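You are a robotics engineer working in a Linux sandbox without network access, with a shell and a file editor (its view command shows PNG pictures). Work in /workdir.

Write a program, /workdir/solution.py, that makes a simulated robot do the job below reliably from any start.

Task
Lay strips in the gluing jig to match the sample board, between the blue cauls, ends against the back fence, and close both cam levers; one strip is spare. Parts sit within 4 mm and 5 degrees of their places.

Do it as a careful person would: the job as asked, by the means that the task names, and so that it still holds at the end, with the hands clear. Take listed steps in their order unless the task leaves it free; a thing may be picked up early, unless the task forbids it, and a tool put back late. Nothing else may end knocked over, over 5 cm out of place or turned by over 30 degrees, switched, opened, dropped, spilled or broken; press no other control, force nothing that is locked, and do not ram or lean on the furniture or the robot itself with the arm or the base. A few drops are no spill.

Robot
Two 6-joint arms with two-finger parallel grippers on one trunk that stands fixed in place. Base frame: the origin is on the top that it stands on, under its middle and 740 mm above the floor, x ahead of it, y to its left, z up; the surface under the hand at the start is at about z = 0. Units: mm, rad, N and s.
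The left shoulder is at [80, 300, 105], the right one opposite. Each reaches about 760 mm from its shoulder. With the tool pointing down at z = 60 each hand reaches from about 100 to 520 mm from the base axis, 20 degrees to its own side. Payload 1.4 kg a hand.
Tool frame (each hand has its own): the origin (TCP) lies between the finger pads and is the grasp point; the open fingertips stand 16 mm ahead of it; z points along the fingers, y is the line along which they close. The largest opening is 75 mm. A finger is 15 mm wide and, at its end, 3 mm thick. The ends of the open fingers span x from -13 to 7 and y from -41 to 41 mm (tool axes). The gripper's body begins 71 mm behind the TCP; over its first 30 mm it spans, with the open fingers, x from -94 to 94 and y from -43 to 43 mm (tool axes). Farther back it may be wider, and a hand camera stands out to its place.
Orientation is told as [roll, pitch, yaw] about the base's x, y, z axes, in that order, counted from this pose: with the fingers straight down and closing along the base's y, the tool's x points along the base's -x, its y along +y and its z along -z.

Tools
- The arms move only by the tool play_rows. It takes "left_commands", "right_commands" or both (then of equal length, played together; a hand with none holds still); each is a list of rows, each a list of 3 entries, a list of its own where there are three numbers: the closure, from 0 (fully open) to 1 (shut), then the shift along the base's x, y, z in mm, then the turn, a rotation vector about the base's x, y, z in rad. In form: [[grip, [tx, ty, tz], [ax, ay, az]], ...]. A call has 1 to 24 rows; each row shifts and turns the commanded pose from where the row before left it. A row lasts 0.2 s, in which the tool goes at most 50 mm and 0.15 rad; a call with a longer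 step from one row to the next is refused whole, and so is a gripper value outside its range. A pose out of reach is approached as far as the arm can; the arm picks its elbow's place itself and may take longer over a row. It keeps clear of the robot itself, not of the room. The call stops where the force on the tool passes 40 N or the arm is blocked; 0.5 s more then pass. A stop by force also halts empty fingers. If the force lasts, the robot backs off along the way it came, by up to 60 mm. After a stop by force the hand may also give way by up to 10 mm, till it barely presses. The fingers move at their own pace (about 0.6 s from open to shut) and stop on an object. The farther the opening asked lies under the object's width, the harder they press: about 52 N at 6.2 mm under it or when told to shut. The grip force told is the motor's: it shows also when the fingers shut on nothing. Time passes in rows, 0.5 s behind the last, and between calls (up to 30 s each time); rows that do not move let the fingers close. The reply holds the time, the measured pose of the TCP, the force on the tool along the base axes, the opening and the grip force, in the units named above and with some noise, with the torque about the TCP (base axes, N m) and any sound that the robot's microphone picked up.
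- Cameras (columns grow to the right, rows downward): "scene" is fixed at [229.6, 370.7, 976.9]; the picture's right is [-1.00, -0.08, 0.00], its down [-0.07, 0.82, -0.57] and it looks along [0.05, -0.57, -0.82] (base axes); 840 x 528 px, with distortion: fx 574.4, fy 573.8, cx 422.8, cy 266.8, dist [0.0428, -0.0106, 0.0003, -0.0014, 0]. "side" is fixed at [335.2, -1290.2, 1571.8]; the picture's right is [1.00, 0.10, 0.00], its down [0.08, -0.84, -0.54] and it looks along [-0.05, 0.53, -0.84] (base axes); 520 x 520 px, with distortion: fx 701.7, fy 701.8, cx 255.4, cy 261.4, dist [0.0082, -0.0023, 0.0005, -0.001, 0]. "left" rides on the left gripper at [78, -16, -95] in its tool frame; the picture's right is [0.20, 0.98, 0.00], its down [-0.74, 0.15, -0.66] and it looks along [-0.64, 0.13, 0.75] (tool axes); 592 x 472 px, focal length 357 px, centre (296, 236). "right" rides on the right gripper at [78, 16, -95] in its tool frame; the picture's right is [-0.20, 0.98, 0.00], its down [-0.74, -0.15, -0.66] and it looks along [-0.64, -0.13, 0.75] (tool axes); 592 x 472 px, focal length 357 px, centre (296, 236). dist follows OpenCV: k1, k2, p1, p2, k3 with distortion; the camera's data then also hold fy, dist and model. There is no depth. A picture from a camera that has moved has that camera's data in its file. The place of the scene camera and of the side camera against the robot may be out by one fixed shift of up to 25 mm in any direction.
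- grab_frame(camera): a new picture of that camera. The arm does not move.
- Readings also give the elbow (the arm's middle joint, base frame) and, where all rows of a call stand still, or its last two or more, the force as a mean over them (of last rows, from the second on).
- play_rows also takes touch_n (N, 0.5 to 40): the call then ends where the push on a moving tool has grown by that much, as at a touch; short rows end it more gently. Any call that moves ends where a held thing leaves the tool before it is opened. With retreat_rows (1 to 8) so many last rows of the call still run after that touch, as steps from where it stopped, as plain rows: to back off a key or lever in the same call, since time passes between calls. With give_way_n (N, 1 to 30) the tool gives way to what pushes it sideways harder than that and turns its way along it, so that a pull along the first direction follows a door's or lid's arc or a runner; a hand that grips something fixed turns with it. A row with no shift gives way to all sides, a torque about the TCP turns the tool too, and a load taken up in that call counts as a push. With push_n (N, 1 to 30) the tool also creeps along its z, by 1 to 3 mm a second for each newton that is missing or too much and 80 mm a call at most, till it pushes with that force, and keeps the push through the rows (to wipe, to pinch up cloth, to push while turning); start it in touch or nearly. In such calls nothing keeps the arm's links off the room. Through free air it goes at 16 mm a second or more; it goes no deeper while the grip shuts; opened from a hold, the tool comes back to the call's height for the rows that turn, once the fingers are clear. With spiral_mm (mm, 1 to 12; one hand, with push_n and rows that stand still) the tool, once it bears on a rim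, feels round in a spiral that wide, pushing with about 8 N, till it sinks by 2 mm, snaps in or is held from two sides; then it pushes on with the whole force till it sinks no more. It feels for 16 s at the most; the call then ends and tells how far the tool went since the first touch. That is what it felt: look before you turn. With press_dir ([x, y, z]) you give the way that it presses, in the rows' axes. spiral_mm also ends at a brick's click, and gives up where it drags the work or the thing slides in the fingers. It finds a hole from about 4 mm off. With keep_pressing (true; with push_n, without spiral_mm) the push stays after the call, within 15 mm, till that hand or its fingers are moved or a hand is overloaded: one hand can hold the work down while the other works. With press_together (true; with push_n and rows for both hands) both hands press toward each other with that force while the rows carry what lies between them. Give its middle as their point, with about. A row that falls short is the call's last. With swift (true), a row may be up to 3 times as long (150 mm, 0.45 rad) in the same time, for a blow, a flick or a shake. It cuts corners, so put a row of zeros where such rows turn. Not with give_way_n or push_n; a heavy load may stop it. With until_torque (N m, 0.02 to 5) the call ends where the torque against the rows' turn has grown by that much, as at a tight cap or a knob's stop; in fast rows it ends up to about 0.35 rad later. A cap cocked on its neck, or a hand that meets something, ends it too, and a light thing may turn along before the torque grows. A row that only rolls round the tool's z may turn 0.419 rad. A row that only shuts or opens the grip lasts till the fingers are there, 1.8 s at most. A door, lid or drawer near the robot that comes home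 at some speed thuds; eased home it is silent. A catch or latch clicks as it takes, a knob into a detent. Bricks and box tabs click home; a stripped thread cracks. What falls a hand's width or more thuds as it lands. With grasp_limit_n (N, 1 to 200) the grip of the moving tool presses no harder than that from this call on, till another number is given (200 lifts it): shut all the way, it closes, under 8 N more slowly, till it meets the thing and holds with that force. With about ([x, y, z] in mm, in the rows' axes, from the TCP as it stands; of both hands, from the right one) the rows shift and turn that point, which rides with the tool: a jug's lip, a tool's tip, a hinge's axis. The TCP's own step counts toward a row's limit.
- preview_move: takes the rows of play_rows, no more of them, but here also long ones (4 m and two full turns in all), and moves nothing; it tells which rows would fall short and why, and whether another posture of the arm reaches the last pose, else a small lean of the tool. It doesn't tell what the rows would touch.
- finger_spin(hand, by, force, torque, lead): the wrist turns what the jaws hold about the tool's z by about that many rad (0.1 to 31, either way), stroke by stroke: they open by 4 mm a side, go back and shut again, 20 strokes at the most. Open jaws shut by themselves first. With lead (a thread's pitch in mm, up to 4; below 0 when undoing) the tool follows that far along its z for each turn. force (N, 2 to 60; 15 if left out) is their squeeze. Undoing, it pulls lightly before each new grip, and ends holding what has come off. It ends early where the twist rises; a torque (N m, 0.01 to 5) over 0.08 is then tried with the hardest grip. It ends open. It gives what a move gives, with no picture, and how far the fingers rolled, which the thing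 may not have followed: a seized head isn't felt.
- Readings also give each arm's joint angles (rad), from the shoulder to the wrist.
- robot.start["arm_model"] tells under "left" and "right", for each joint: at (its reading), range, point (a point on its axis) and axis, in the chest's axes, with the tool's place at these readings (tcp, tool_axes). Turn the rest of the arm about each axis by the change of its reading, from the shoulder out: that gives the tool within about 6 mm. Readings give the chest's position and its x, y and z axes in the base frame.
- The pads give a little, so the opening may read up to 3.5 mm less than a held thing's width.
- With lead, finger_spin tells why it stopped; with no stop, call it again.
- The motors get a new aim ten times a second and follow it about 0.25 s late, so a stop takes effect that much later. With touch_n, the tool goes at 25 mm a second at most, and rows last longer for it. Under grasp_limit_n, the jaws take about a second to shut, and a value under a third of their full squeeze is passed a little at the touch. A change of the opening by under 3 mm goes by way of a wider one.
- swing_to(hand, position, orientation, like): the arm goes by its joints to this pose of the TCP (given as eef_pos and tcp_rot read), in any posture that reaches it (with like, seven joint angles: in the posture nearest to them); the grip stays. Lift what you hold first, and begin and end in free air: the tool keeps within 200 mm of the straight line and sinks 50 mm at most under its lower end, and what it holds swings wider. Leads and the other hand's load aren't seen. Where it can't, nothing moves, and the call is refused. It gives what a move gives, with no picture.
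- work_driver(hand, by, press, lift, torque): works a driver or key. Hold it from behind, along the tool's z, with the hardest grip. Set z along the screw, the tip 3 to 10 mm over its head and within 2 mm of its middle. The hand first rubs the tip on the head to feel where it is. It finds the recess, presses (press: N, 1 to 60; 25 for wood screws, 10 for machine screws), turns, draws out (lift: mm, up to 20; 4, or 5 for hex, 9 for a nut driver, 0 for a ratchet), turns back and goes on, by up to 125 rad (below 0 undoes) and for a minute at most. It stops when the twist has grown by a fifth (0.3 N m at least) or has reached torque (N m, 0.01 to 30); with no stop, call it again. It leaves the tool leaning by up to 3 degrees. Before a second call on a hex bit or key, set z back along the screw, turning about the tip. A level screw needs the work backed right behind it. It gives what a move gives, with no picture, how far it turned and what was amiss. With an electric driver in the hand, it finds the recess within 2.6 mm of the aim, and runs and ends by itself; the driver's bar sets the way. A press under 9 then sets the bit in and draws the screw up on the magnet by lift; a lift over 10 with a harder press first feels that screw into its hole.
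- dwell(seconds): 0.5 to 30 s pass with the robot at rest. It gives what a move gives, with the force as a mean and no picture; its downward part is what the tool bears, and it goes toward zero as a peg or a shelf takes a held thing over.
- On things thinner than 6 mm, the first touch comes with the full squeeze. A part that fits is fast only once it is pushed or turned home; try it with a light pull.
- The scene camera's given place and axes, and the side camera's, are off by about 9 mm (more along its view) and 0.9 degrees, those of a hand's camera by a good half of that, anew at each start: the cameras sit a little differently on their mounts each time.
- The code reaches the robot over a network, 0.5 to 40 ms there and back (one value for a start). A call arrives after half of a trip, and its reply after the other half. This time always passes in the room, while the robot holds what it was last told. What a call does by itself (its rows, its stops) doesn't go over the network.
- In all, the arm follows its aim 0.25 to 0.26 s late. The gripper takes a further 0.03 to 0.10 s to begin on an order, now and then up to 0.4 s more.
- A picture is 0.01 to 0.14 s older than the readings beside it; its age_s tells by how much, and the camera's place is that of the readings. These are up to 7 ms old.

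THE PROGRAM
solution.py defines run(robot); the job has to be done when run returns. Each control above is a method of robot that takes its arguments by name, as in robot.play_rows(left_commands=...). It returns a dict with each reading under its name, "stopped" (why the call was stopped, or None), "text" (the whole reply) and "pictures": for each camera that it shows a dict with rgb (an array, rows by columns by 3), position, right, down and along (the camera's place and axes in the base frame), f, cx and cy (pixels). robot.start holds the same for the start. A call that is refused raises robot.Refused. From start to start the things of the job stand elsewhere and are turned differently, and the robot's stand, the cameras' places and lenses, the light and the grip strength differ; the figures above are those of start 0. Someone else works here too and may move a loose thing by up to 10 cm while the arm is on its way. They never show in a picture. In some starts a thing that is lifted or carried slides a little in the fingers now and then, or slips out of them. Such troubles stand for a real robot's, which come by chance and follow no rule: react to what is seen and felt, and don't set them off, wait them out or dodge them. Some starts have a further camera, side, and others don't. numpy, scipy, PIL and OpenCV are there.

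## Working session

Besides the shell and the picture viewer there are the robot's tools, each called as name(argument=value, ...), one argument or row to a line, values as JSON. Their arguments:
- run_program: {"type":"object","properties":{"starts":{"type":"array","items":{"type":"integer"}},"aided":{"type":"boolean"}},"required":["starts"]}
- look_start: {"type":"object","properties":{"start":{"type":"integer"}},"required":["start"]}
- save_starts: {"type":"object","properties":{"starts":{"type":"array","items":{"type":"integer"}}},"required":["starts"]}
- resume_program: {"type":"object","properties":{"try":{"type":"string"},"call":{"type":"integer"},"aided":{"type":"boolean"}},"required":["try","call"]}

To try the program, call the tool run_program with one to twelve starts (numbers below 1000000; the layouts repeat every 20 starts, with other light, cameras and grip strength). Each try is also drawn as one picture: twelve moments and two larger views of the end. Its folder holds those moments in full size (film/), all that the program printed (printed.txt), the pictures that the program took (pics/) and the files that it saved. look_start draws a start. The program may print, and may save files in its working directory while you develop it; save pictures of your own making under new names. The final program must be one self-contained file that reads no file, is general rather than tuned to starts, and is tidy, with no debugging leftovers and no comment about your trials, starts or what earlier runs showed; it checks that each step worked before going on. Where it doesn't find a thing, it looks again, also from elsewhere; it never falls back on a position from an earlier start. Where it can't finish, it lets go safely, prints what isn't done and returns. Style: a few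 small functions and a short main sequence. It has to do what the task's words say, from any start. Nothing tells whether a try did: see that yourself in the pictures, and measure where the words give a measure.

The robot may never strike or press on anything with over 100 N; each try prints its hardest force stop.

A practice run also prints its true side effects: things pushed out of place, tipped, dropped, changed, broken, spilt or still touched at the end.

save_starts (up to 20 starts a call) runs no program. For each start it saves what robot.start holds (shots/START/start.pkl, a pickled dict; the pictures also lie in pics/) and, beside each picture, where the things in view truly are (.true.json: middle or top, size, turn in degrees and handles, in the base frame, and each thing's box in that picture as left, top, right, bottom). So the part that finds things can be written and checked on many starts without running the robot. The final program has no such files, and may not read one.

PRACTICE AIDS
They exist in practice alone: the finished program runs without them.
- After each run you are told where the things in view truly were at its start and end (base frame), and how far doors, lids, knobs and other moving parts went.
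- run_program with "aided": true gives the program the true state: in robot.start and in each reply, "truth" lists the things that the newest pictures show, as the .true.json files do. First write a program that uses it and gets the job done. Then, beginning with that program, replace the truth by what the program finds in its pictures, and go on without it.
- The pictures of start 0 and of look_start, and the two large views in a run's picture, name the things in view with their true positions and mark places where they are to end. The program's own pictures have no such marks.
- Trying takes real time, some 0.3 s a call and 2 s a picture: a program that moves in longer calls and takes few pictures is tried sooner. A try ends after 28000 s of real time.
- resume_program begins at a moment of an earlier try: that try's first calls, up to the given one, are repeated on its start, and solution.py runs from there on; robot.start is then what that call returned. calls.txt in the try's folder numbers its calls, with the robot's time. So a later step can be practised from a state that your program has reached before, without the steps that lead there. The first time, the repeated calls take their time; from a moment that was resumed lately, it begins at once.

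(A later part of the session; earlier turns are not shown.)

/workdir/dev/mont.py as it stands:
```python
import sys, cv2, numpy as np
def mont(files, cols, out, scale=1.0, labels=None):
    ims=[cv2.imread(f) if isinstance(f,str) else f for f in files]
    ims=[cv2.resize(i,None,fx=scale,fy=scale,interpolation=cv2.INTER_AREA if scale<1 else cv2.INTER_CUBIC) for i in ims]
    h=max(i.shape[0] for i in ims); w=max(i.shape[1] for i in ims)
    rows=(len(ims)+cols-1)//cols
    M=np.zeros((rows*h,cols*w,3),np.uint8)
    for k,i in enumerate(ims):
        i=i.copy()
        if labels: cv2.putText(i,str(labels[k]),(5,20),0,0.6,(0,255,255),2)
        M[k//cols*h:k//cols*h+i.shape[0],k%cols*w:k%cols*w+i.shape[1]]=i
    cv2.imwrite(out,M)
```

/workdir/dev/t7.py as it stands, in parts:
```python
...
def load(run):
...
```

```bash
cd /workdir/runs; grep -v "^\[[0-9]* [0-9]*s\] PRINT -" 016_start1/log.txt | cut -c1-210 | head -150
```

```text
[10 14s] look o001 0.5s [-1.6, 1.1, 0.6, 3.3, -3.2, 2.6] [648.0, 0.68] | 
[11 14s] look o002 0.4s [0.1, -0.1, 0.1, 0.0, -0.0, -0.0] [647.0, 0.69] | 
[12 14s] survey o003 6.9s scene  +(padauk [452, 61, 11] 95) +(padauk [396, -595, 11] 86) +(maple [514, 106, 11] 88) +(caul [243, 62, 20] 111) +(maple [611, -459, 11] 94) +(caul [456, -620, 20] 87) +(cherry [114
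[12 14s] > pick right caul [243, 62, 20] 111
[14 28s] look o004 3.5s [-2.4, 4.6, 1.6, 0.4, 0.1, -0.0] [322.0, 0.88] | *caul[3.5,-0.4,0.0,0.3]
[16 33s] look o005 1.0s [1.1, 1.3, 0.8, 0.0, 0.2, -0.1] [257.0, 0.86] | *caul[3.9,-0.5,0.0,0.3]
[21 40s] look o006 1.1s [-0.1, -0.1, -0.2, 0.0, 0.0, -0.0] [201.0, 0.88] | *caul[4.2,-0.5,-0.3,0.2]
[21 40s] > lay 
[24 47s] look o007 1.5s [1.6, -0.1, -1.5, -0.2, -0.3, -0.2] [657.0, 0.8] | *caul[3.9,-2.8,-3.5,0.3]
[28 52s] look o008 1.5s [1.4, -1.3, -2.4, -0.3, 0.4, -0.2] [551.0, 0.82] | *caul[4.0,-3.2,-1.4,0.4] tilt4
[35 62s] look o009 0.6s [0.1, 1.0, 0.2, -0.4, 0.4, -0.0] [625.0, 0.82] | *caul[5.7,-1.5,0.0,0.3]
[35 62s] > push_sideways caul [  5.7 -10.5   0.3]
[44 77s] look o010 0.7s [-0.5, -0.6, 1.8, 1.1, -0.5, 0.6] [608.0, 0.74] | *caul[0.1,-1.4,0.0,0.0]
[46 80s] survey o011 5.0s scene  +(maple [143, -508, 11] 107) | *caul[0.1,-1.4,0.0,0.0]
[47 80s] survey o012 4.5s side  +(wide walnut [384, 68, 11] 94) +(maple [326, 77, 11] 85) +(wide walnut [285, -559, 11] 88) +(narrow walnut [334, -577, 11] 91) +(maple [567, -189, 11] 90) | *caul[0.1,-1.4,0.0,0
[47 80s] > pick right wide walnut [285, -559, 11] 88
[50 98s] look o013 2.2s [0.8, 2.0, -0.5, -0.5, 0.2, -0.2] [662.0, 0.74] | *wide walnut[-4.5,2.0,0.0,0.4]
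[52 102s] look o014 1.0s [2.8, 0.3, 0.9, 0.1, 0.3, -0.1] [581.0, 0.74] | *wide walnut[-2.5,2.8,0.0,0.6]
[62 113s] look o015 1.5s [0.1, 0.7, -0.7, -0.2, 0.1, -0.0] [622.0, 0.79] | *wide walnut[0.8,2.5,2.6,-0.5]
[62 113s] > lay 
[64 130s] look o016 2.0s [-1.8, -2.8, -1.1, 0.5, -0.0, 0.0] [700.0, 0.79] | *wide walnut[-5.0,2.0,-1.0,-0.2] tilt2
[68 135s] look o017 1.8s [0.7, 2.0, -0.1, 0.1, -0.3, -0.1] [575.0, 0.79] | *wide walnut[-4.2,2.0,-0.7,-0.0] tilt2
[76 147s] look o018 1.3s [1.0, -0.0, -0.3, -0.1, 0.4, -0.1] [731.0, 0.77] | *wide walnut[-5.2,1.5,0.0,-0.1]
[76 147s] > push_sideways wide walnut [  5.2 -22.4   0.9]
[87 164s] look o019 0.8s [0.3, -0.2, 1.9, 0.3, -0.3, 0.4] [774.0, 0.81] | *wide walnut[1.2,1.2,0.0,-0.3]
[87 164s] > pick right maple [326, 78, 11] 84
[89 174s] look o020 1.2s [-0.0, 2.5, -1.3, -0.2, 0.5, -0.0] [598.0, 0.83] | *maple[2.6,2.9,0.0,0.6]
[91 177s] look o021 0.9s [1.1, 0.4, 0.7, 0.3, 0.0, 0.1] [551.0, 0.81] | *maple[3.4,3.5,0.0,0.6]
[99 186s] look o022 1.9s [0.0, 1.7, 0.3, -0.5, 0.0, -0.1] [501.0, 0.82] | *maple[1.2,1.1,3.1,-0.2]
[99 186s] > lay 
[101 193s] look o023 1.1s [-1.0, -3.0, -0.9, -0.2, -0.7, -0.2] [886.0, 0.72] | *maple[5.8,-2.3,-1.3,0.0]
[105 197s] look o024 1.8s [-1.8, -0.8, 0.8, 0.2, -0.1, 0.2] [593.0, 0.73] | *maple[8.4,-1.8,-1.7,0.6] tilt2
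[113 209s] look o025 1.4s [1.5, 0.3, 0.3, -0.2, 0.3, -0.3] [914.0, 0.71] | *maple[10.1,-1.7,0.0,0.5]
[113 209s] > push_sideways maple [ 10.1 -17.7   0.5]
[123 225s] look o026 1.0s [-0.4, 0.9, 0.5, 0.7, -0.2, 0.5] [825.0, 0.8] | *maple[6.5,-1.2,0.0,0.0]
[123 225s] > pick right padauk [396, -592, 11] 87
[126 237s] look o027 1.0s [1.5, 0.7, -1.5, -0.6, 1.0, -0.2] [550.0, 0.8] | maple[6.5,-1.2,0.0,0.0]; *padauk[-2.6,1.7,0.0,-0.4]
[128 240s] look o028 1.0s [0.2, 0.2, 0.7, 0.3, -0.1, -0.1] [484.0, 0.82] | maple[6.5,-1.2,0.0,0.0]; *padauk[-5.6,1.5,0.0,-0.2]
[139 252s] look o029 1.7s [0.2, -0.6, 0.5, 0.2, 0.0, 0.0] [496.0, 0.84] | maple[6.5,-1.2,0.0,0.0]; *padauk[-1.8,0.1,0.6,0.8]
[139 252s] > lay 
[141 261s] look o030 1.8s [-2.9, -1.5, -0.6, -0.4, -0.7, -0.1] [897.0, 0.73] | maple[6.5,-1.2,0.0,0.0]; *padauk[-9.2,2.0,-2.2,0.6]
[146 267s] look o031 1.9s [-0.4, -0.8, 0.4, 0.4, 0.1, 0.1] [613.0, 0.76] | maple[6.5,-1.2,0.0,0.0]; *padauk[-8.5,1.6,-2.2,-0.3]
[153 278s] look o032 1.8s [1.7, 2.1, 0.2, -0.4, -0.0, -0.3] [960.0, 0.73] | maple[6.5,-1.2,0.0,0.0]; *padauk[-10.2,0.9,0.0,0.7]
[153 278s] > push_sideways padauk [ 10.2 -15.9   0.7]
[162 293s] look o033 1.4s [0.8, -0.0, -0.3, 0.6, 0.0, 0.6] [926.0, 0.81] | maple[4.8,-1.5,0.0,0.0]; *padauk[0.9,1.2,0.0,-0.1]
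[162 293s] > pick right maple [137, -508, 11] 107
[165 309s] look o034 2.1s [-0.6, -0.8, 1.0, -0.3, 0.2, -0.1] [202.0, 0.76] | maple[4.8,-1.5,0.0,0.0]; *maple[0.5,-0.3,0.0,-0.3]
[167 313s] look o035 1.6s [0.3, -0.8, 0.5, -0.3, -0.0, 0.1] [254.0, 0.67] | maple[4.8,-1.5,0.0,0.0]; *maple[-0.4,0.1,0.0,0.1]
[172 321s] look o036 1.3s [0.0, 0.1, -0.3, -0.2, -0.1, 0.0] [215.0, 0.66] | maple[4.8,-1.5,0.0,0.0]; *maple[-1.3,-0.0,0.6,0.1]
[172 321s] > lay 
[174 330s] look o037 2.0s [-2.1, -0.1, -0.5, 0.6, 0.1, -0.5] [879.0, 0.71] | maple[4.8,-1.5,0.0,0.0]; *maple[4.0,-1.6,-2.3,0.1]
[177 334s] look o038 2.0s [-0.1, 0.5, -1.1, 0.0, -0.1, -0.1] [700.0, 0.77] | maple[4.8,-1.5,0.0,0.0]; *maple[3.6,-2.1,-2.3,-0.1]
[184 345s] look o039 1.8s [-0.6, 0.7, 1.3, -0.2, 0.1, 0.1] [940.0, 0.7] | maple[4.8,-1.5,0.0,0.0]; *maple[4.7,-1.2,0.0,0.1]
[184 345s] > push_sideways maple [  4.7 -17.2   0.1]
[193 361s] look o040 1.3s [3.0, -0.6, -0.9, 0.3, -0.3, 0.5] [1040.0, 0.81] | caul[0.5,-3.2,0.0,-0.4]; *maple[-0.6,-1.4,0.0,-0.1]
[193 361s] > pick right cherry [114, -55, 11] 92
[195 366s] look o041 1.0s [-1.1, 3.4, 0.0, -0.0, -0.4, -0.1] [439.0, 0.78] | caul[0.5,-3.2,0.0,-0.4]; *cherry[0.3,2.0,0.0,0.2]
[197 368s] look o042 0.7s [-0.6, -0.5, 0.9, 0.1, 0.1, -0.1] [212.0, 0.87] | caul[0.5,-3.2,0.0,-0.4]; *cherry[1.0,2.1,0.0,0.3]
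[204 377s] look o043 1.4s [-0.9, 0.5, 0.1, 0.1, -0.1, -0.2] [230.0, 0.84] | caul[0.5,-3.2,0.0,-0.4]; *cherry[2.1,2.2,-0.0,0.4]
[204 377s] > lay 
[206 385s] look o044 2.4s [-0.8, -3.0, -1.1, -0.2, 0.5, -0.1] [1015.0, 0.73] | caul[0.5,-3.2,0.0,-0.4]; *cherry[3.2,-1.0,-1.8,0.3]
[209 390s] look o045 1.9s [0.5, -0.9, -0.3, 0.0, 0.2, 0.1] [760.0, 0.78] | caul[0.5,-3.2,0.0,-0.4]; *cherry[4.3,-1.6,-2.0,0.4]
[217 402s] look o046 1.8s [-1.0, 1.9, 1.1, -0.4, 0.0, -0.0] [969.0, 0.71] -(maple [568, -202, 11] 92) | caul[0.5,-3.2,0.0,-0.4]; *cherry[6.1,-1.7,0.0,0.4]
[217 402s] > push_sideways cherry [  6.1 -17.7   0.4]
[226 417s] look o047 1.2s [4.2, -0.7, -1.2, 0.4, -0.2, 0.6] [1043.0, 0.81] | caul[0.8,-3.8,0.0,-0.5]; *cherry[-1.1,-1.6,0.0,-0.3]
[226 417s] > pick right maple [605, -454, 11] 94
[230 432s] look o048 1.0s [-3.6, -0.1, 0.8, -0.0, -0.3, -0.4] [414.0, 0.67] | caul[0.8,-3.8,0.0,-0.5]; *maple[-0.2,-0.3,0.0,0.4]
[232 440s] look o049 1.0s [1.5, 0.5, 0.9, -0.6, 0.3, -0.0] [308.0, 0.76] | caul[0.8,-3.8,0.0,-0.5]; *maple[0.8,-1.6,0.0,0.8]
[242 451s] look o050 1.0s [-0.3, 0.2, 0.1, 0.2, -0.1, -0.3] [237.0, 0.73] | caul[0.8,-3.8,0.0,-0.5]; *maple[1.3,-1.3,0.4,0.3] tilt19
[242 451s] > lay 
[245 462s] look o051 1.7s [-2.0, -2.1, -0.7, 0.4, -0.2, 0.5] [1193.0, 0.72] | caul[0.8,-3.8,0.0,-0.5]; *maple[8.8,-1.6,-1.1,-0.2]
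[248 466s] look o052 1.5s [0.2, 0.1, -1.0, -0.1, 0.4, -0.1] [924.0, 0.77] | caul[0.8,-3.8,0.0,-0.5]; *maple[8.5,-1.7,-0.7,-0.1]
[256 478s] look o053 1.8s [0.2, 1.5, 1.3, -0.2, 0.0, -0.0] [1129.0, 0.73] | caul[0.8,-3.8,0.0,-0.5]; *maple[10.2,-1.6,0.0,0.5]
[256 478s] > push_sideways maple [ 10.1 -15.8  -0.5]
[266 494s] look o054 1.4s [1.7, -1.1, -0.8, 0.0, -0.2, 0.0] [1088.0, 0.78] | caul[0.9,-3.8,0.0,-0.6]; *maple[4.6,-0.5,0.0,-0.2]
[266 494s] > pick right padauk [453, 58, 11] 94
[269 503s] look o055 1.2s [3.0, 1.3, -1.4, 0.1, 0.3, 0.1] [480.0, 0.8] | caul[0.9,-3.8,0.0,-0.6]; *padauk[-0.7,2.0,0.0,0.2]; maple[4.6,-0.5,0.0,-0.2]
[272 514s] look o056 1.1s [-1.2, -2.0, 1.9, -0.3, 0.0, -0.3] [727.0, 0.78] | caul[0.9,-3.8,0.0,-0.6]; *padauk[0.7,1.0,0.0,0.1]; maple[4.6,-0.5,0.0,-0.2]
[283 526s] look o057 1.7s [0.9, 1.5, 0.4, -0.3, -0.0, -0.4] [663.0, 0.78] | caul[0.9,-3.8,0.0,-0.6]; *padauk[-1.7,0.0,0.2,0.8] tilt2; maple[4.6,-0.5,0.0,-0.2]
[283 526s] > lay 
[285 534s] PRINT setback: the right arm: stopped in row 11 (right hand): the held thing left the tool; the commanded pose is now the measured one
[285 534s] > recover 
[288 541s] survey o058 3.7s scene  | caul[0.9,-3.8,0.0,-0.6]; maple[4.6,-0.5,0.0,-0.2] MISS padauk[425,26,33]
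[289 541s] survey o059 3.7s side  | caul[0.9,-3.8,0.0,-0.6]; maple[4.6,-0.5,0.0,-0.2]
[291 553s] survey o060 4.0s scene  | caul[0.9,-3.8,0.0,-0.6]; maple[4.6,-0.5,0.0,-0.2]
[292 553s] survey o061 3.2s side  | caul[0.9,-3.8,0.0,-0.6]; maple[4.6,-0.5,0.0,-0.2]
[294 562s] look o062 1.1s [-1.9, 0.2, -1.1, 0.4, -0.4, 0.5] [0.0, 0.0] | caul[0.9,-3.8,0.0,-0.6]; maple[4.6,-0.5,0.0,-0.2]
[296 565s] look o063 0.8s [0.5, -1.3, -0.3, 0.0, 0.3, 0.4] [287.0, 0.81] | caul[0.9,-3.8,0.0,-0.6]; maple[4.6,-0.5,0.0,-0.2]
[298 568s] look o064 0.7s [-1.0, 0.5, -1.1, 0.1, -0.2, -0.2] [575.0, 0.78] | caul[0.9,-3.8,0.0,-0.6]; maple[4.6,-0.5,0.0,-0.2]
[300 571s] look o065 0.7s [-0.5, 1.6, 1.3, 0.4, -0.1, -0.1] [1216.0, 0.68] | caul[0.9,-3.8,0.0,-0.6]; maple[4.6,-0.5,0.0,-0.2]
[302 574s] look o066 1.9s [-0.1, -2.2, 0.8, -0.5, -0.3, 0.1] [1202.0, 0.72] +(padauk [456, 28, 11] 110) | caul[0.9,-3.8,0.0,-0.6]; padauk[1.5,-29.7,-22.0,18.1] tilt13; maple[4.6,-0.5,0.0,-0.2]
[302 574s] > pick right padauk [456, 28, 11] 110
[304 582s] RELOC padauk [  5.  28.   0.   0.   0. -18.]
[304 582s] look o067 2.1s [1.7, 0.8, -1.5, 0.3, 0.6, -0.1] [512.0, 0.76] | caul[0.9,-3.8,0.0,-0.6]; *padauk[0.2,0.3,-22.0,0.2] tilt13; maple[4.6,-0.5,0.0,-0.2]
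[306 588s] look o068 1.0s [0.1, 0.6, 0.4, 0.3, 0.1, -0.3] [445.0, 0.74] | caul[0.9,-3.8,0.0,-0.6]; *padauk[-0.6,-0.1,0.0,0.5]; maple[4.6,-0.5,0.0,-0.2]
[317 600s] look o069 1.5s [0.2, 0.7, 0.7, -0.0, -0.0, -0.1] [460.0, 0.79] | caul[0.9,-3.8,0.0,-0.6]; *padauk[-1.4,-0.5,2.0,-0.4]; maple[4.6,-0.5,0.0,-0.2]
[317 600s] > lay 
[319 608s] look o070 2.2s [-2.0, 0.3, -0.8, -0.4, -0.4, 0.1] [1218.0, 0.71] | caul[0.9,-3.8,0.0,-0.6]; *padauk[4.1,-0.1,-2.0,0.2] tilt2; maple[4.6,-0.5,0.0,-0.2]
[324 614s] look o071 1.8s [-0.4, -1.3, -0.6, -0.0, 0.2, 0.1] [994.0, 0.71] | caul[0.9,-3.8,0.0,-0.6]; *padauk[5.5,-0.9,-1.6,-0.1]; maple[4.6,-0.5,0.0,-0.2]
[332 626s] look o072 1.8s [0.6, 0.3, 1.4, 0.0, 0.2, 0.0] [1199.0, 0.67] | caul[0.9,-3.8,0.0,-0.6]; *padauk[6.2,-0.5,0.0,-0.3]; maple[4.6,-0.5,0.0,-0.2]
[332 626s] > push_sideways padauk [  6.2 -16.5  -0.3]
[342 643s] look o073 1.4s [0.0, -1.4, -0.4, -0.2, -0.4, 0.0] [1187.0, 0.78] | caul[0.8,-4.2,0.0,-0.6]; *padauk[-0.1,-0.2,0.0,-0.1]
[342 643s] > push_sideways caul [ 0.8 -4.2 -0.6]
[356 667s] look o074 1.1s [1.4, 1.4, -0.0, 0.7, -0.7, 0.2] [1012.0, 0.85] | *caul[-0.5,-2.0,0.0,-0.2]
[356 667s] > pick right maple [514, 103, 11] 88
[358 672s] look o075 1.2s [-0.3, -0.3, -0.8, -0.4, 0.9, -0.4] [254.0, 0.84] | *maple[1.2,-1.7,0.0,0.2]
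[360 678s] look o076 0.8s [1.0, -0.3, 1.2, -0.2, 0.2, -0.1] [255.0, 0.82] | *maple[2.8,-1.2,0.0,0.5]
[371 699s] PRINT setback: what the fingers closed on is 1 mm wide
[371 699s] > recover 
[372 703s] > pick right maple [515, 106, 11] 88
[374 707s] look o077 1.2s [-0.6, -0.6, -1.0, 0.1, 0.0, -0.0] [246.0, 0.81] | *maple[1.4,-1.6,0.0,-0.0]
[376 714s] look o078 0.5s [-0.3, -0.3, 0.3, -0.1, -0.4, 0.1] [242.0, 0.84] | *maple[2.2,-0.1,0.0,0.1]
[381 723s] PRINT setback: the right arm: stopped in row 8 (right hand): the force on the tool passed its limit at 40 N (the readings are from after the stop); the commanded pose is now the measured one
[381 723s] > recover 
[382 728s] > pick right maple [501, 110, 11] 87
[384 732s] look o079 0.8s [-0.1, 0.9, 0.2, 0.0, 0.3, -0.1] [275.0, 0.83] | *maple[2.0,-0.7,0.0,0.0]
[386 738s] look o080 0.8s [0.9, -0.4, 1.1, -0.0, -0.1, 0.0] [241.0, 0.86] | *maple[4.5,0.7,0.0,0.1]
[399 764s] look o081 1.3s [-0.1, 0.8, -0.1, 0.0, 0.0, -0.1] [268.0, 0.75] | *maple[-0.5,-1.5,1.8,-0.1] tilt8
[399 764s] > lay 
[402 773s] look o082 2.1s [-1.2, 1.1, -1.3, -0.0, -0.4, -0.1] [1352.0, 0.7] | *maple[1.4,0.3,-1.5,0.5]
[408 780s] look o083 1.6s [-0.2, -0.8, -0.2, 0.1, -0.0, 0.4] [1099.0, 0.68] | *maple[2.3,0.2,-0.4,-0.4]
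[414 789s] look o084 0.8s [-0.5, -0.6, 0.1, 0.2, -0.0, -0.0] [1332.0, 0.68] | *maple[6.1,-0.4,0.0,-0.1]
[414 789s] > push_sideways maple [  6.1 -16.4  -0.1]
[423 805s] look o085 1.5s [0.0, -0.9, 0.1, -0.5, 0.3, -0.0] [1281.0, 0.77] | caul[0.8,-3.5,0.0,-0.1]; *maple[-0.8,0.3,0.0,-0.2]
[423 805s] > pick right wide walnut [385, 74, 11] 93
[425 811s] look o086 0.9s [1.6, 0.9, 0.1, -0.2, 0.0, 0.1] [198.0, 0.86] | caul[0.8,-3.5,0.0,-0.1]; *wide walnut[0.8,1.3,0.0,0.2]
[427 816s] look o087 0.9s [-0.1, 0.0, 1.2, -0.2, -0.3, -0.1] [184.0, 0.88] | caul[0.8,-3.5,0.0,-0.1]; *wide walnut[1.8,0.3,0.0,0.3]
[438 832s] look o088 1.3s [-0.0, 0.0, -0.1, 0.0, -0.0, -0.0] [137.0, 0.84] | caul[0.8,-3.5,0.0,-0.1]; *wide walnut[-0.4,-2.1,0.7,0.1]
[438 832s] > lay 
[441 842s] look o089 1.9s [-0.8, 1.9, -1.0, 0.9, -0.1, -0.2] [1353.0, 0.75] | caul[0.8,-3.5,0.0,-0.1]; *wide walnut[3.6,-0.2,-1.8,0.0] tilt2
[446 848s] look o090 2.0s [-0.2, -2.1, -0.7, 0.1, -0.1, 0.3] [1100.0, 0.73] | caul[0.8,-3.5,0.0,-0.1]; *wide walnut[4.4,-0.6,-2.1,-0.3] tilt3
[454 860s] look o091 1.9s [0.7, 0.9, 1.2, -0.0, 0.3, 0.0] [1338.0, 0.67] | caul[0.8,-3.5,0.0,-0.1]; *wide walnut[-1.0,0.7,0.0,-0.3]
[454 860s] > push_sideways wide walnut [ -1.  -16.3  -0.3]
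[463 874s] look o092 1.3s [-0.0, 0.0, -0.8, -0.4, -0.1, -0.4] [1178.0, 0.82] | caul[0.8,-3.5,0.0,-0.1]; *wide walnut[-1.3,0.9,0.0,0.4]
[463 874s] > pick right caul [454, -622, 20] 85
[466 884s] look o093 0.8s [-0.0, 1.1, 0.5, -0.1, 0.4, 0.1] [312.0, 0.83] | caul[0.8,-3.5,0.0,-0.1]; *caul[-4.2,-1.2,0.0,-0.0]
[468 887s] look o094 1.4s [1.3, -0.6, 0.4, 0.2, 0.1, 0.1] [299.0, 0.85] | caul[0.8,-3.5,0.0,-0.1]; *caul[-8.0,-2.4,0.0,0.0]
[477 902s] look o095 1.6s [0.2, -0.0, -0.1, -0.0, 0.0, 0.0] [257.0, 0.83] | caul[0.8,-3.5,0.0,-0.1]; *caul[-5.6,-3.1,2.4,-0.3]
[477 902s] > lay 
[480 917s] look o096 2.2s [-1.3, -0.4, -1.7, 0.5, -0.8, 0.0] [1310.0, 0.69] | caul[0.8,-3.5,0.0,-0.1]; *caul[-8.1,-0.4,-1.6,0.1]
[484 922s] look o097 1.1s [-0.3, -0.0, -0.1, -0.6, -0.3, -0.1] [1200.0, 0.67] | caul[0.8,-3.5,0.0,-0.1]; *caul[-8.7,-0.5,-1.7,-0.2]
[492 933s] look o098 1.7s [0.2, -0.0, 0.0, 0.2, 0.4, 0.0] [1315.0, 0.65] | caul[0.8,-3.5,0.0,-0.1]; *caul[-9.1,-0.7,0.0,-0.6]
[492 933s] > push_sideways caul [  9.1 -10.1   0.4]
[501 950s] look o099 1.5s [0.5, 0.2, 0.6, -0.2, 0.0, -0.2] [1080.0, 0.8] | caul[0.8,-3.5,0.0,-0.1]; *caul[-9.7,-2.0,0.0,0.5] lev [0, 1]
[501 950s] > shut_step 
[503 955s] look o100 0.9s [-1.2, 1.0, -1.4, 0.1, -0.2, -0.0] [893.0, 0.67] | caul[0.8,-3.5,0.0,-0.1]; *caul[-9.7,-2.0,0.0,0.5] lev [0, 1]
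[503 955s] PRINT lever -79.71369891239816
[520 982s] > shut_step 
[522 984s] look o101 0.5s [1.7, 0.0, 0.7, 0.2, -0.2, -0.1] [1246.0, 0.69] | caul[0.8,-3.5,0.0,-0.1]; *caul[-9.7,-2.0,0.0,0.5] lev [100, 1]
[522 984s] PRINT lever -180.74640631813264
```

```bash
cd /workdir/runs; for s in 0 6; do n=$(grep -n "out of reach" 016_start$s/log.txt | head -1 | cut -d: -f1); sed -n "$((n-7)),$((n+6))p" 016_start$s/log.txt | cut -c1-220; echo; done; grep -hE "PRINT|RELOC|-\(" 016_start[026]/log.txt | grep -v "out of reach" | cut -c1-200; grep "PRINT -" 016_start1/log.txt | cut -c1-100; cat > /workdir/dev/calls.py <<'EOF'
import pickle,sys,numpy as np
np.set_printoptions(precision=1,suppress=True,linewidth=200)
L=pickle.load(open(f'/workdir/runs/{sys.argv[1]}/log.pkl','rb')); a,b=int(sys.argv[2]),int(sys.argv[3]); side='right'
for i in range(a,min(b,len(L))+1):
    n,kw,r=L[i-1]
    if n=='grab_frame': print(i,n,kw['camera']); continue
    side='left' if 'left_commands' in kw or kw.get('hand')=='left' else 'right'; rows=kw.get(side+'_commands',[])
    print(i,n[:5],f"{r['clock']:.1f}",len(rows),np.sum([x[1] for x in rows],0) if rows else '',np.array(r[side+'_eef_pos']),'q',np.degrees(r[side+'_joint angles'])[[0,1,3,4,5,6]].round().astype(int),'F',np.array(r[side+'_force']).round().astype(int),r[side+'_width'],(r['stopped'] or '')[:60],*[l[:200] for l in r['text'].split('\n') if 'reach' in l or 'sound' in l])
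EOF
```

```text
[222 388s] look o045 1.1s [2.7, -0.6, -1.1, 0.1, -0.2, 0.5] [1182.0, 0.81] | caul[0.4,-3.7,0.0,-0.4]; *cherry[-1.3,-1.5,0.0,-0.0]
[222 388s] > pick right maple [581, -45, 11] 82
[226 405s] look o046 1.0s [-0.3, 2.0, 0.3, -0.7, -0.1, -0.5] [515.0, 0.66] | caul[0.4,-3.7,0.0,-0.4]; *maple[1.0,-3.3,0.0,0.3]
[229 420s] look o047 0.8s [-1.4, -0.1, -2.3, -0.2, 0.6, -0.4] [347.0, 0.62] | caul[0.4,-3.7,0.0,-0.4]; *maple[3.5,-2.1,0.0,0.8]
[238 435s] look o048 1.2s [0.9, 0.5, 0.1, 0.1, -0.3, -0.4] [307.0, 0.56] | caul[0.4,-3.7,0.0,-0.4]; *maple[1.1,-1.8,2.4,-0.1] tilt9
[238 435s] > lay 
[241 444s] look o049 1.4s [0.2, -0.0, 2.3, 0.5, -0.5, 0.5] [1353.0, 0.68] | caul[0.4,-3.7,0.0,-0.4]; *maple[2.3,-2.3,-2.6,-0.4] tilt2
[244 449s] PRINT setback: the right arm: out of reach
[244 449s] > recover 
[246 452s] > lay 
[248 453s] look o050 1.3s [0.8, -0.9, 0.0, 0.2, 0.1, 0.1] [1401.0, 0.67] | caul[0.4,-3.7,0.0,-0.4]; *maple[1.6,-2.1,-2.6,-0.1]
[251 457s] PRINT setback: the right arm: out of reach
[251 457s] > recover 
[253 460s] > lay 

[379 744s] look o082 0.5s [2.6, 2.6, -1.4, 0.2, -0.4, -0.3] [1147.0, 0.78] | *maple[1.1,-0.7,0.0,0.5]; narrow walnut[-10.4,1.2,0.0,0.2]
[381 747s] look o083 1.6s [0.1, -1.0, -0.7, -0.6, 0.1, 0.3] [1244.0, 0.67] | *maple[1.1,-0.7,0.0,0.5]
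[383 750s] look o084 1.3s [1.6, -0.8, -0.7, -0.4, 0.6, 0.3] [528.0, 0.74] | *maple[1.1,-0.7,0.0,0.5]
[391 763s] look o085 2.7s [-3.9, -5.4, -4.2, 1.6, 0.8, -0.6] [71.0, 0.87] | *maple[1.1,-0.7,0.0,0.5]
[393 767s] look o086 2.2s [-2.0, 1.3, 2.3, 1.1, 1.1, -0.0] [639.0, 0.69] +(wide walnut [288, -64, 11] 93) | *maple[1.1,-0.7,0.0,0.5]
[393 767s] > pick left wide walnut [288, -64, 11] 93
[395 778s] look o087 2.3s [0.7, -0.5, 1.6, 0.2, -0.1, -0.2] [599.0, 0.76] | *wide walnut[-1.2,0.5,0.0,-0.2]
[397 783s] PRINT setback: the left arm: out of reach
[397 783s] > recover 
[397 783s] > pick left wide walnut [287, -65, 11] -87
[399 786s] look o088 1.8s [-2.3, -0.9, 0.5, -0.0, -0.2, 0.3] [539.0, 0.74] | *wide walnut[-1.3,0.5,0.0,-0.1]
[401 790s] PRINT setback: the left arm: out of reach
[401 790s] > recover 
[401 790s] > pick left wide walnut [287, -65, 11] -87

[138 230s] RELOC padauk [-13.  -0.   0.   0.   0.  -0.]
[605 902s] PRINT not done: the jig isn't filled
[424 788s] PRINT setback: the right arm: stopped in row 3 (right hand): the held thing left the tool; the commanded pose is now the measured one
[448 1106s] look o093 1.3s [-0.5, 2.2, -5.0, 0.4, -0.0, 0.4] [1160.0, 0.71] -(caul [342, -6, 32] -1) | wide walnut[10.0,-0.8,-12.0,-0.1]; caul!=wide walnut[-1.4,-26.3,-9.0,0.1]
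[450 1136s] look o094 2.0s [0.3, -2.0, 2.1, -0.5, 0.2, -0.5] [1155.0, 0.65] -(wide walnut [341, -31, 23] -1) | wide walnut!=maple[-1.1,-24.2,0.0,0.1]; wide walnut[9.2,-0.9,-12.0,-0.1] MISS caul[340,0,
[451 1167s] PRINT not done: no wide walnut was found within reach
[28 62s] look o006 1.4s [-1.1, 2.3, 0.2, -0.2, -0.2, -0.1] [307.0, 0.52] -(maple [636, -18, 11] 101) | maple[33.7,-1.1,0.0,0.2]; wide walnut[11.6,4.1,0.0,0.1]; *caul[3.3,-1.1,-18.5,-0.0] tilt8 MISS ma
[120 218s] RELOC padauk [28.  0.  0.  0.  0. -0.]
[154 281s] RELOC maple [33. -0.  0.  0.  0. -0.]
[186 339s] RELOC cherry [78.  0.  0.  0.  0. -0.]
[241 440s] PRINT setback: the left arm: stopped in row 10 (left hand): the force on the tool passed its limit at 40 N (the readings are from after the stop); the commanded pose is now the measured one
[557 1152s] PRINT not done: the jig isn't filled
[507 964s] PRINT -95 -85 62 [5.8 0.3 1.5] 18.0
[508 965s] PRINT -105 -99 63 [ 4.4  0.  -1.8] 18.0
[509 966s] PRINT -115 -110 64 [ 4.9 -1.3  0.6] 17.8
[510 968s] PRINT -125 -121 64 [ 4.2 -4.4 -0.3] 16.5
[511 969s] PRINT -135 -126 64 [ 4.1 -6.6  0.2] 17.1
[512 971s] PRINT -145 -132 66 [ 3.  -7.9 -0.4] 18.1
[513 972s] PRINT -155 -151 71 [ 1.  -5.2 -0.8] 18.0
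[514 974s] PRINT -165 -162 71 [ 1.  -4.6 -0.1] 17.1
[515 976s] PRINT -175 -168 71 [-0.1 -6.6  0.5] 17.3
[516 977s] PRINT -185 -178 70 [-0.5 -3.1  0.2] 18.0
[517 979s] PRINT -195 177 69 [ 0.7 -8.2 -1.1] 18.4
[529 997s] PRINT -96 -87 63 [6.7 0.6 2.9] 17.8
[530 998s] PRINT -106 -104 64 [ 6.9 -0.3  2. ] 18.0
[531 1000s] PRINT -116 -111 63 [ 6.2 -2.9  2.1] 17.3
[532 1002s] PRINT -126 -119 64 [ 6.9 -4.6  1.6] 16.7
[533 1003s] PRINT -136 -126 65 [ 5.3 -5.4  0.3] 17.2
[534 1005s] PRINT -146 -143 69 [ 2.6 -5.9 -1.3] 17.9
[535 1006s] PRINT -156 -153 70 [ 2.7 -4.2 -0.4] 17.5
[544 1021s] PRINT -101 -100 64 [ 5.3 -1.1  1.2] 0.1
[545 1022s] PRINT -111 -110 63 [ 5.3 -0.8  1.8] 0.1
[546 1024s] PRINT -121 -122 62 [ 5.4 -2.2  0.7] 0.1
[547 1025s] PRINT -131 -130 64 [ 5.1 -2.8  1.5] 0.1
[548 1026s] PRINT -141 -141 62 [ 4.9 -2.7  1.4] 0.1
[549 1027s] PRINT -151 -147 63 [ 5.2 -2.6  0.5] 0.1
[550 1028s] PRINT -161 -159 62 [ 3.1 -4.5  1.9] 0.1
[551 1030s] PRINT -171 -168 61 [ 5.3 -2.9  1.5] 0.1
[552 1031s] PRINT -181 -171 61 [ 3.8 -6.8  0.8] 0.1
[553 1032s] PRINT -191 -171 61 [ 4.2 -8.3  1.7] 0.1
```

```bash
cd /workdir/dev; python3 calls.py 016_start0 239 244; echo; python3 calls.py 016_start6 394 398; echo; python3 calls.py 016_start6 234 243; sed -n '/^\[22[0-9] /,/^\[25[0-9] /p' ../runs/016_start6/log.txt | cut -c1-200; echo; python3 calls.py 016_start1 534 543;  python3 calls.py 016_start1 356 382
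```

```text
239 play_ 442.3 24 [-234.8 -146.2   43.5] [ 331.2 -277.9  124.7] q [  5  -5 109  61  87 -12] F [2 1 2] 15.0 
240 play_ 444.2 7 [-83.1 -16.5 -45.3] [ 246.6 -294.5   79.5] q [  1 -25 134  54  90   3] F [2 2 2] 15.0 
241 grab_frame right
242 play_ 446.7 2 [  0.7   1.7 -11.4] [ 247.6 -294.8   72. ] q [  0 -23 134  53  89   3] F [0 2 1] 15.0 
243 play_ 448.1 5 [ -1.4   0.5 -36.9] [ 248.9 -294.1   45.5] q [  1 -22 140  47  89   3] F [1 1 2] 15.0  right hand out of reach, approached as far as the arm can: row 4 (row 4: the arm would meet the robot's body; short by 8.0 mm and 0.0 rad)
244 swing 448.9 0  [ 249.  -294.1   45.4] q [  1 -22 140  47  89   3] F [-1  0  0] 15.0 

394 play_ 777.7 22 [  44.4 -384.9  -74.9] [271.3  45.4 104.2] q [ 53  19  87  72  87 -32] F [-2  4 -2] 74.6 
395 grab_frame left
396 play_ 782.0 3 [  2.2 -39.4 -43.2] [274.   33.1  91.7] q [ 54  22  86  70  87 -31] F [-1  4  0] 50.4  left hand out of reach, approached as far as the arm can: row 1 (row 1: the arm would meet the other arm; short by 11.0 mm and 0.017 rad)
397 swing 782.7 0  [274.5  32.   91.6] q [ 54  22  86  70  87 -31] F [ 1 -1  1] 50.4 
398 play_ 785.8 2 [-0.4 18.6 16.2] [273.8  43.4 104.6] q [ 53  19  87  72  88 -32] F [ 2 -4  2] 74.6 

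234 grab_frame scene
235 play_ 426.9 19 [449.2 -17.4 -96. ] [590.  105.9  89.3] q [ 20  43  59  45  77 -57] F [-8  2 -1] 74.4 
236 grab_frame left
237 play_ 433.0 19 [  5.4 -39.7 -29.2] [606.2  64.8  68.8] q [ 25  60  31  59  85 -53] F [-5  4 -1] 35.7 
238 grab_frame left
239 play_ 436.4 10 [  2.2  -7.1 -15.5] [609.6  58.   52.7] q [ 26  65  24  61  86 -53] F [-6  3 -2] 35.7 
240 play_ 438.9 12 [  1.6  -2.  -42. ] [613.8  55.7  33.2] q [ 26  70  19  63  86 -52] F [-3  1  3] 35.6 stopped in row 10 (left hand): the force on the tool passed 
241 swing 439.6 0  [613.3  56.4  31.5] q [ 26  72  16  64  86 -52] F [0 0 2] 35.6 
242 play_ 444.8 23 [-21.8  16.9  50.9] [592.9  69.5  68.3] q [ 26  60  30  63  86 -53] F [ 6 -2  0] 35.6 
243 play_ 449.1 16 [ 0.  28.5 16.7] [588.7 102.6  81.8] q [ 20  43  59  45  77 -57] F [ 7 -4  2] 74.6 
[220 394s] look o047 0.7s [3.1, 0.6, -0.5, 0.2, -0.6, 0.0] [874.0, 0.77] | *cherry[-2.5,0.5,0.0,0.4]
[232 411s] look o048 1.1s [-0.4, -1.1, 0.9, 0.1, 0.5, -0.3] [1161.0, 0.8] | *cherry[-1.0,0.9,0.0,0.4]
[234 416s] survey o049 3.9s scene  +(maple [638, -17, 11] 102) | *cherry[-1.0,0.9,0.0,0.4]
[234 416s] > pick left maple [638, -17, 11] 102
[236 427s] look o050 1.3s [-1.2, 0.6, -0.0, 0.4, 0.4, 0.2] [116.0, 0.81] | *maple[-0.9,-1.9,0.0,0.8]
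[238 433s] look o051 0.7s [0.6, -0.3, 0.9, 0.1, 0.2, 0.0] [145.0, 0.79] | *maple[-5.0,-2.2,0.0,0.5]
[241 440s] PRINT setback: the left arm: stopped in row 10 (left hand): the force on the tool passed its limit at 40 N (the readings are from after the stop); the commanded pose is now the measured one
[241 440s] > recover 
[242 445s] > pick left maple [640, -21, 11] -79
[244 449s] look o052 2.5s [-0.4, 0.0, 0.2, 0.1, 0.1, 0.1] [114.0, 0.83] | *maple[-2.6,-3.3,0.0,-0.1]
[246 456s] look o053 0.7s [0.4, -0.0, 0.2, 0.0, 0.2, 0.0] [135.0, 0.79] | *maple[-5.5,-2.8,0.0,-0.1]
[259 482s] look o054 1.1s [-0.1, 0.0, -0.1, -0.0, -0.1, -0.0] [82.0, 0.79] | *maple[-1.8,-4.8,1.6,1.3] tilt20

534 play_ 1005.2 4 [-6.9 10.4  1.4] [ 346.5 -404.5   74.5] q [-19  19  94  69  87 -21] F [ 3 -6 -1] 17.9 
535 play_ 1006.3 3 [-3.   8.9  0.9] [ 338.4 -395.5   74.9] q [-17  18  96  70  88 -20] F [ 3 -4  0] 17.5 
536 play_ 1007.7 4 [3.3 8.5 0.5] [ 331.2 -388.    76.6] q [-16  16  98  70  88 -18] F [-1  2  0] 16.7 stopped in row 4 (right hand): the held thing left the tool;
537 swing 1008.4 0  [ 330.9 -388.3   76.7] q [-16  16  98  70  88 -18] F [0 1 0] 16.7 
538 play_ 1011.4 11 [ 78.5 -40.2  43.6] [ 408.5 -429.2  122.9] q [-19  33  62  85  86 -22] F [-6  2 -3] 50.1 
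539 grab_frame right
540 play_ 1013.1 3 [ -3.8   0.8 -26.1] [ 404.6 -427.5  105.7] q [-20  34  65  83  86 -22] F [0 1 2] 50.1 
541 play_ 1014.1 2 [ 0.5 -0.2 -3.1] [ 405.9 -428.2  103.9] q [-20  34  66  83  86 -22] F [0 1 3] 50.1 
542 play_ 1015.4 4 [  1.7   3.5 -15.3] [ 405.  -426.2   74.8] q [-19  34  73  76  86 -22] F [ 4 -2  1] 50.1 
543 play_ 1019.5 4 [0. 0. 0.] [ 405.2 -425.7   74.9] q [-19  34  73  76  86 -22] F [2 0 0] 0.1 
356 grab_frame right
357 play_ 672.2 12 [168.4 114.5 -41.9] [502.5 -16.5  77.9] q [ 30  48  48  65  70 -59] F [-3 -1  0] 74.8 
358 grab_frame right
359 play_ 678.0 16 [  0.5  54.4 -24.6] [509.2  39.1  56.9] q [ 35  62  27  69  71 -55] F [-6 -5 -1] 43.9 
360 grab_frame right
361 play_ 680.5 5 [  1.9   9.1 -18. ] [508.1  46.7  39.8] q [ 36  64  28  67  71 -54] F [-5 -3  0] 43.9 
362 play_ 681.8 4 [5.3 3.8 9. ] [513.4  50.9  44. ] q [ 36  64  26  67  71 -54] F [-6 -4 -2] 43.9 
363 play_ 683.3 5 [ 3.7 -8.2  9. ] [515.3  48.3  44.8] q [ 36  63  28  66  71 -54] F [1 1 0] 43.9 
364 play_ 684.6 4 [-14.9   1.7 -20.4] [512.   49.6  43.7] q [ 36  64  27  67  71 -54] F [-1 -2  1] 43.9 
365 play_ 687.0 9 [ 13.4  15.7 -14.5] [522.3  63.5  22.1] q [ 36  71  18  67  71 -53] F [-3 -2  0] 43.9 
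366 play_ 689.5 10 [-0.8  0.5  8.1] [523.9  65.5  20. ] q [ 36  71  19  66  71 -53] F [0 0 0] 43.8 
367 play_ 691.7 8 [-4.3 -3.9  8.9] [517.   60.9  20.4] q [ 36  70  21  67  71 -53] F [4 4 0] 43.8 
368 play_ 693.2 5 [3.8 2.8 1.4] [520.5  63.9  41.3] q [ 36  69  17  69  71 -53] F [-2 -2  1] 43.9 
369 play_ 696.1 12 [2.5 1.9 1. ] [522.3  65.4  41.7] q [ 36  69  19  67  71 -53] F [-4 -3  0] 43.9 
370 play_ 697.6 4 [0. 0. 0.] [522.2  65.1  37.2] q [ 36  69  19  67  72 -53] F [2 1 3] 0.0 
371 play_ 699.4 4 [0. 0. 0.] [529.3  69.   42.4] q [ 36  67  22  63  72 -53] F [3 1 2] 48.2 
372 play_ 702.9 15 [ -4.3 -24.1  55. ] [519.6  44.9  75.4] q [ 35  58  32  64  71 -55] F [7 5 1] 48.3 
373 play_ 707.1 11 [-10.4 -52.8   1.4] [503.  -12.8  74.8] q [ 30  47  50  62  69 -59] F [4 3 1] 75.0 
374 grab_frame right
375 play_ 714.0 20 [-10.2  77.9 -41.1] [496.6  66.1  56.9] q [ 38  64  23  69  72 -50] F [-4 -4  0] 44.1 
376 grab_frame right
377 play_ 716.1 5 [  1.9   6.9 -20.8] [501.4  74.4  33.7] q [ 39  69  18  69  73 -50] F [-2 -1  0] 44.1 
378 play_ 719.0 12 [ 2.9  2.8 28.7] [497.7  71.1  36.8] q [ 39  66  25  67  73 -50] F [6 4 0] 44.1 
379 play_ 720.4 4 [-7.  -4.  -2.5] [498.1  72.8  41.4] q [ 39  66  23  68  73 -50] F [6 3 0] 44.1 
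380 play_ 722.5 9 [ 10.7  15.  -41.8] [503.5  81.8  19.4] q [ 39  72  17  68  74 -49] F [0 0 0] 44.1 stopped in row 8 (right hand): the force on the tool passed 
381 swing 723.2 0  [502.3  80.3  15.1] q [ 39  72  17  68  74 -49] F [2 2 2] 44.1 
382 play_ 727.8 20 [-11.2 -25.   45.8] [494.2  59.3  51.8] q [ 38  61  31  66  74 -50] F [5 4 0] 44.1 
```

```bash
cd /workdir/runs; grep -h -B2 -A1 "RELOC" 016_start[06]/log.txt | cut -c1-200; sed -n 3,12p 016_start6/log.txt | cut -c1-420; sed -n '/^\[41[0-9] /,/^\[43[0-9] /p' 016_start2/log.txt | cut -c1-200;  python3 -c "
import sys; sys.path.insert(0,'/workdir/dev')
from mont import mont
f=['016_start6/o003.jpg','016_start6/o005.jpg','016_start6/o006.jpg','016_start1/o058.jpg','016_start1/o067.jpg','016_start1/o099.jpg']; mont(f,3,'/workdir/view/a.png',.75,f)"
```

```text
[125 215s] look o028 0.7s [-0.7, -0.6, -1.1, -0.3, 0.0, -0.6] [975.0, 0.76] | *padauk[5.0,-2.8,-1.1,0.4]
[131 221s] look o029 0.7s [-0.7, 0.3, 0.7, 0.4, -0.0, 0.3] [789.0, 0.76] | *padauk[6.4,-1.5,-1.7,-0.4]
[138 230s] RELOC padauk [-13.  -0.   0.   0.   0.  -0.]
[138 230s] look o030 2.2s [1.2, -0.8, -0.1, -0.2, -0.0, -0.0] [988.0, 0.75] | *padauk[-2.0,-1.3,0.0,0.4]
--
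[118 212s] look o024 0.8s [1.8, -0.3, -1.5, 0.4, -0.1, 0.3] [969.0, 0.78] | *maple[-1.4,-1.6,-0.0,0.4]; maple[33.7,-1.1,0.0,0.2]; padauk[-25.7,4.3,0.0,0.2]
[118 212s] > pick left padauk [451, 587, 11] 93
[120 218s] RELOC padauk [28.  0.  0.  0.  0. -0.]
[120 218s] look o025 1.7s [-1.5, -0.7, 0.5, 0.2, 0.5, 0.1] [237.0, 0.83] | maple[33.7,-1.1,0.0,0.2]; *padauk[1.9,3.3,0.0,0.3]
--
[151 273s] look o031 1.2s [0.4, 0.8, -0.4, 0.2, -0.0, 0.4] [975.0, 0.83] | maple[33.7,-1.1,0.0,0.2]; *padauk[-1.4,-1.7,0.0,0.4]
[151 273s] > pick left maple [168, 46, 11] 120
[154 281s] RELOC maple [33. -0.  0.  0.  0. -0.]
[154 281s] look o032 3.5s [0.8, -1.9, -0.5, -0.7, 0.5, -0.0] [581.0, 0.71] | *maple[0.9,1.2,0.0,-0.1]
--
[182 330s] > pick left cherry [95, 522, 11] 60
[184 337s] look o039 1.0s [-0.9, 1.6, 2.8, -0.1, -0.2, -0.4] [200.0, 0.82] | *cherry[-0.3,3.9,0.0,0.4]
[186 339s] RELOC cherry [78.  0.  0.  0.  0. -0.]
[186 339s] look o040 1.6s [-0.1, -0.4, 0.5, 0.8, 0.2, -0.2] [303.0, 0.81] | *cherry[-1.0,1.7,0.0,-0.0]
[12 13s] survey o003 6.0s scene  +(wide walnut [385, 614, 11] 94) +(maple [168, 46, 11] 120) +(maple [639, -17, 11] 102) +(caul [555, 30, 20] 98) +(cherry [98, 522, 11] 60) +(maple [332, 588, 11] 87) | maple[33.7,-1.1,0.0,0.2]; wide walnut[11.6,4.1,0.0,0.1] MISS caul[253,607,20] widew[284,-64,11] padauk[398,-73,11] maple[545,549,11] padauk[461,610,11] narrow[335,-75,11]
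[12 13s] > pick left caul [555, 30, 20] 98
[14 28s] look o004 3.8s [3.9, 2.8, -3.5, -0.9, -0.3, 0.8] [358.0, 0.83] +(padauk [399, -73, 11] 80) | maple[33.7,-1.1,0.0,0.2]; wide walnut[11.6,4.1,0.0,0.1]; *caul[-2.0,0.9,0.0,-0.5]
[16 37s] look o005 1.3s [1.9, -3.6, -0.7, -0.1, 0.3, 0.2] [431.0, 0.82] | maple[33.7,-1.1,0.0,0.2]; wide walnut[11.6,4.1,0.0,0.1]; *caul[-2.0,-0.1,0.0,-0.7]
[28 62s] look o006 1.4s [-1.1, 2.3, 0.2, -0.2, -0.2, -0.1] [307.0, 0.52] -(maple [636, -18, 11] 101) | maple[33.7,-1.1,0.0,0.2]; wide walnut[11.6,4.1,0.0,0.1]; *caul[3.3,-1.1,-18.5,-0.0] tilt8 MISS maple[634,-22,11]
[28 62s] > lay 
[31 73s] look o007 1.4s [0.3, -3.6, 1.1, 0.3, -0.3, -0.1] [731.0, 0.72] | maple[33.7,-1.1,0.0,0.2]; *caul[-1.5,1.2,-0.8,-0.3]
[34 76s] look o008 1.3s [1.1, 0.3, -0.7, -0.1, -0.3, -0.1] [758.0, 0.7] | maple[33.7,-1.1,0.0,0.2]; *caul[-0.4,0.3,-2.0,0.1]
[40 86s] look o009 0.8s [0.2, 0.5, -0.6, -0.1, 0.2, -0.0] [839.0, 0.67] | maple[33.7,-1.1,0.0,0.2]; *caul[1.5,0.3,0.0,0.6]
[40 86s] > push_sideways caul [ -1.5 -13.3   0.6]
[412 758s] look o079 1.0s [-0.7, -3.0, -0.4, -0.2, -0.1, 0.2] [296.0, 0.82] | *wide walnut[0.5,2.5,0.0,0.1]
[419 772s] look o080 1.6s [1.6, 1.2, 0.3, 0.2, 0.4, -0.3] [300.0, 0.8] | *wide walnut[-0.2,-0.6,1.8,0.4] tilt3
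[419 772s] > lay 
[422 782s] look o081 2.5s [-0.9, 2.3, 0.7, 0.1, -0.7, -0.1] [1481.0, 0.67] | *wide walnut[1.7,0.4,-0.6,0.5]
[424 788s] PRINT setback: the right arm: stopped in row 3 (right hand): the held thing left the tool; the commanded pose is now the measured one
[424 788s] > recover 
[427 792s] survey o082 2.7s scene  +(wide walnut [324, -203, 11] -2) | wide walnut[0.7,5.1,-12.0,-0.3]
[427 792s] > bring_near 
[428 792s] survey o083 3.7s side  | wide walnut[0.7,5.1,-12.0,-0.3]
[428 792s] > bring_near 
[430 852s] survey o084 2.4s scene  | wide walnut[0.7,5.1,-12.0,-0.3]
```

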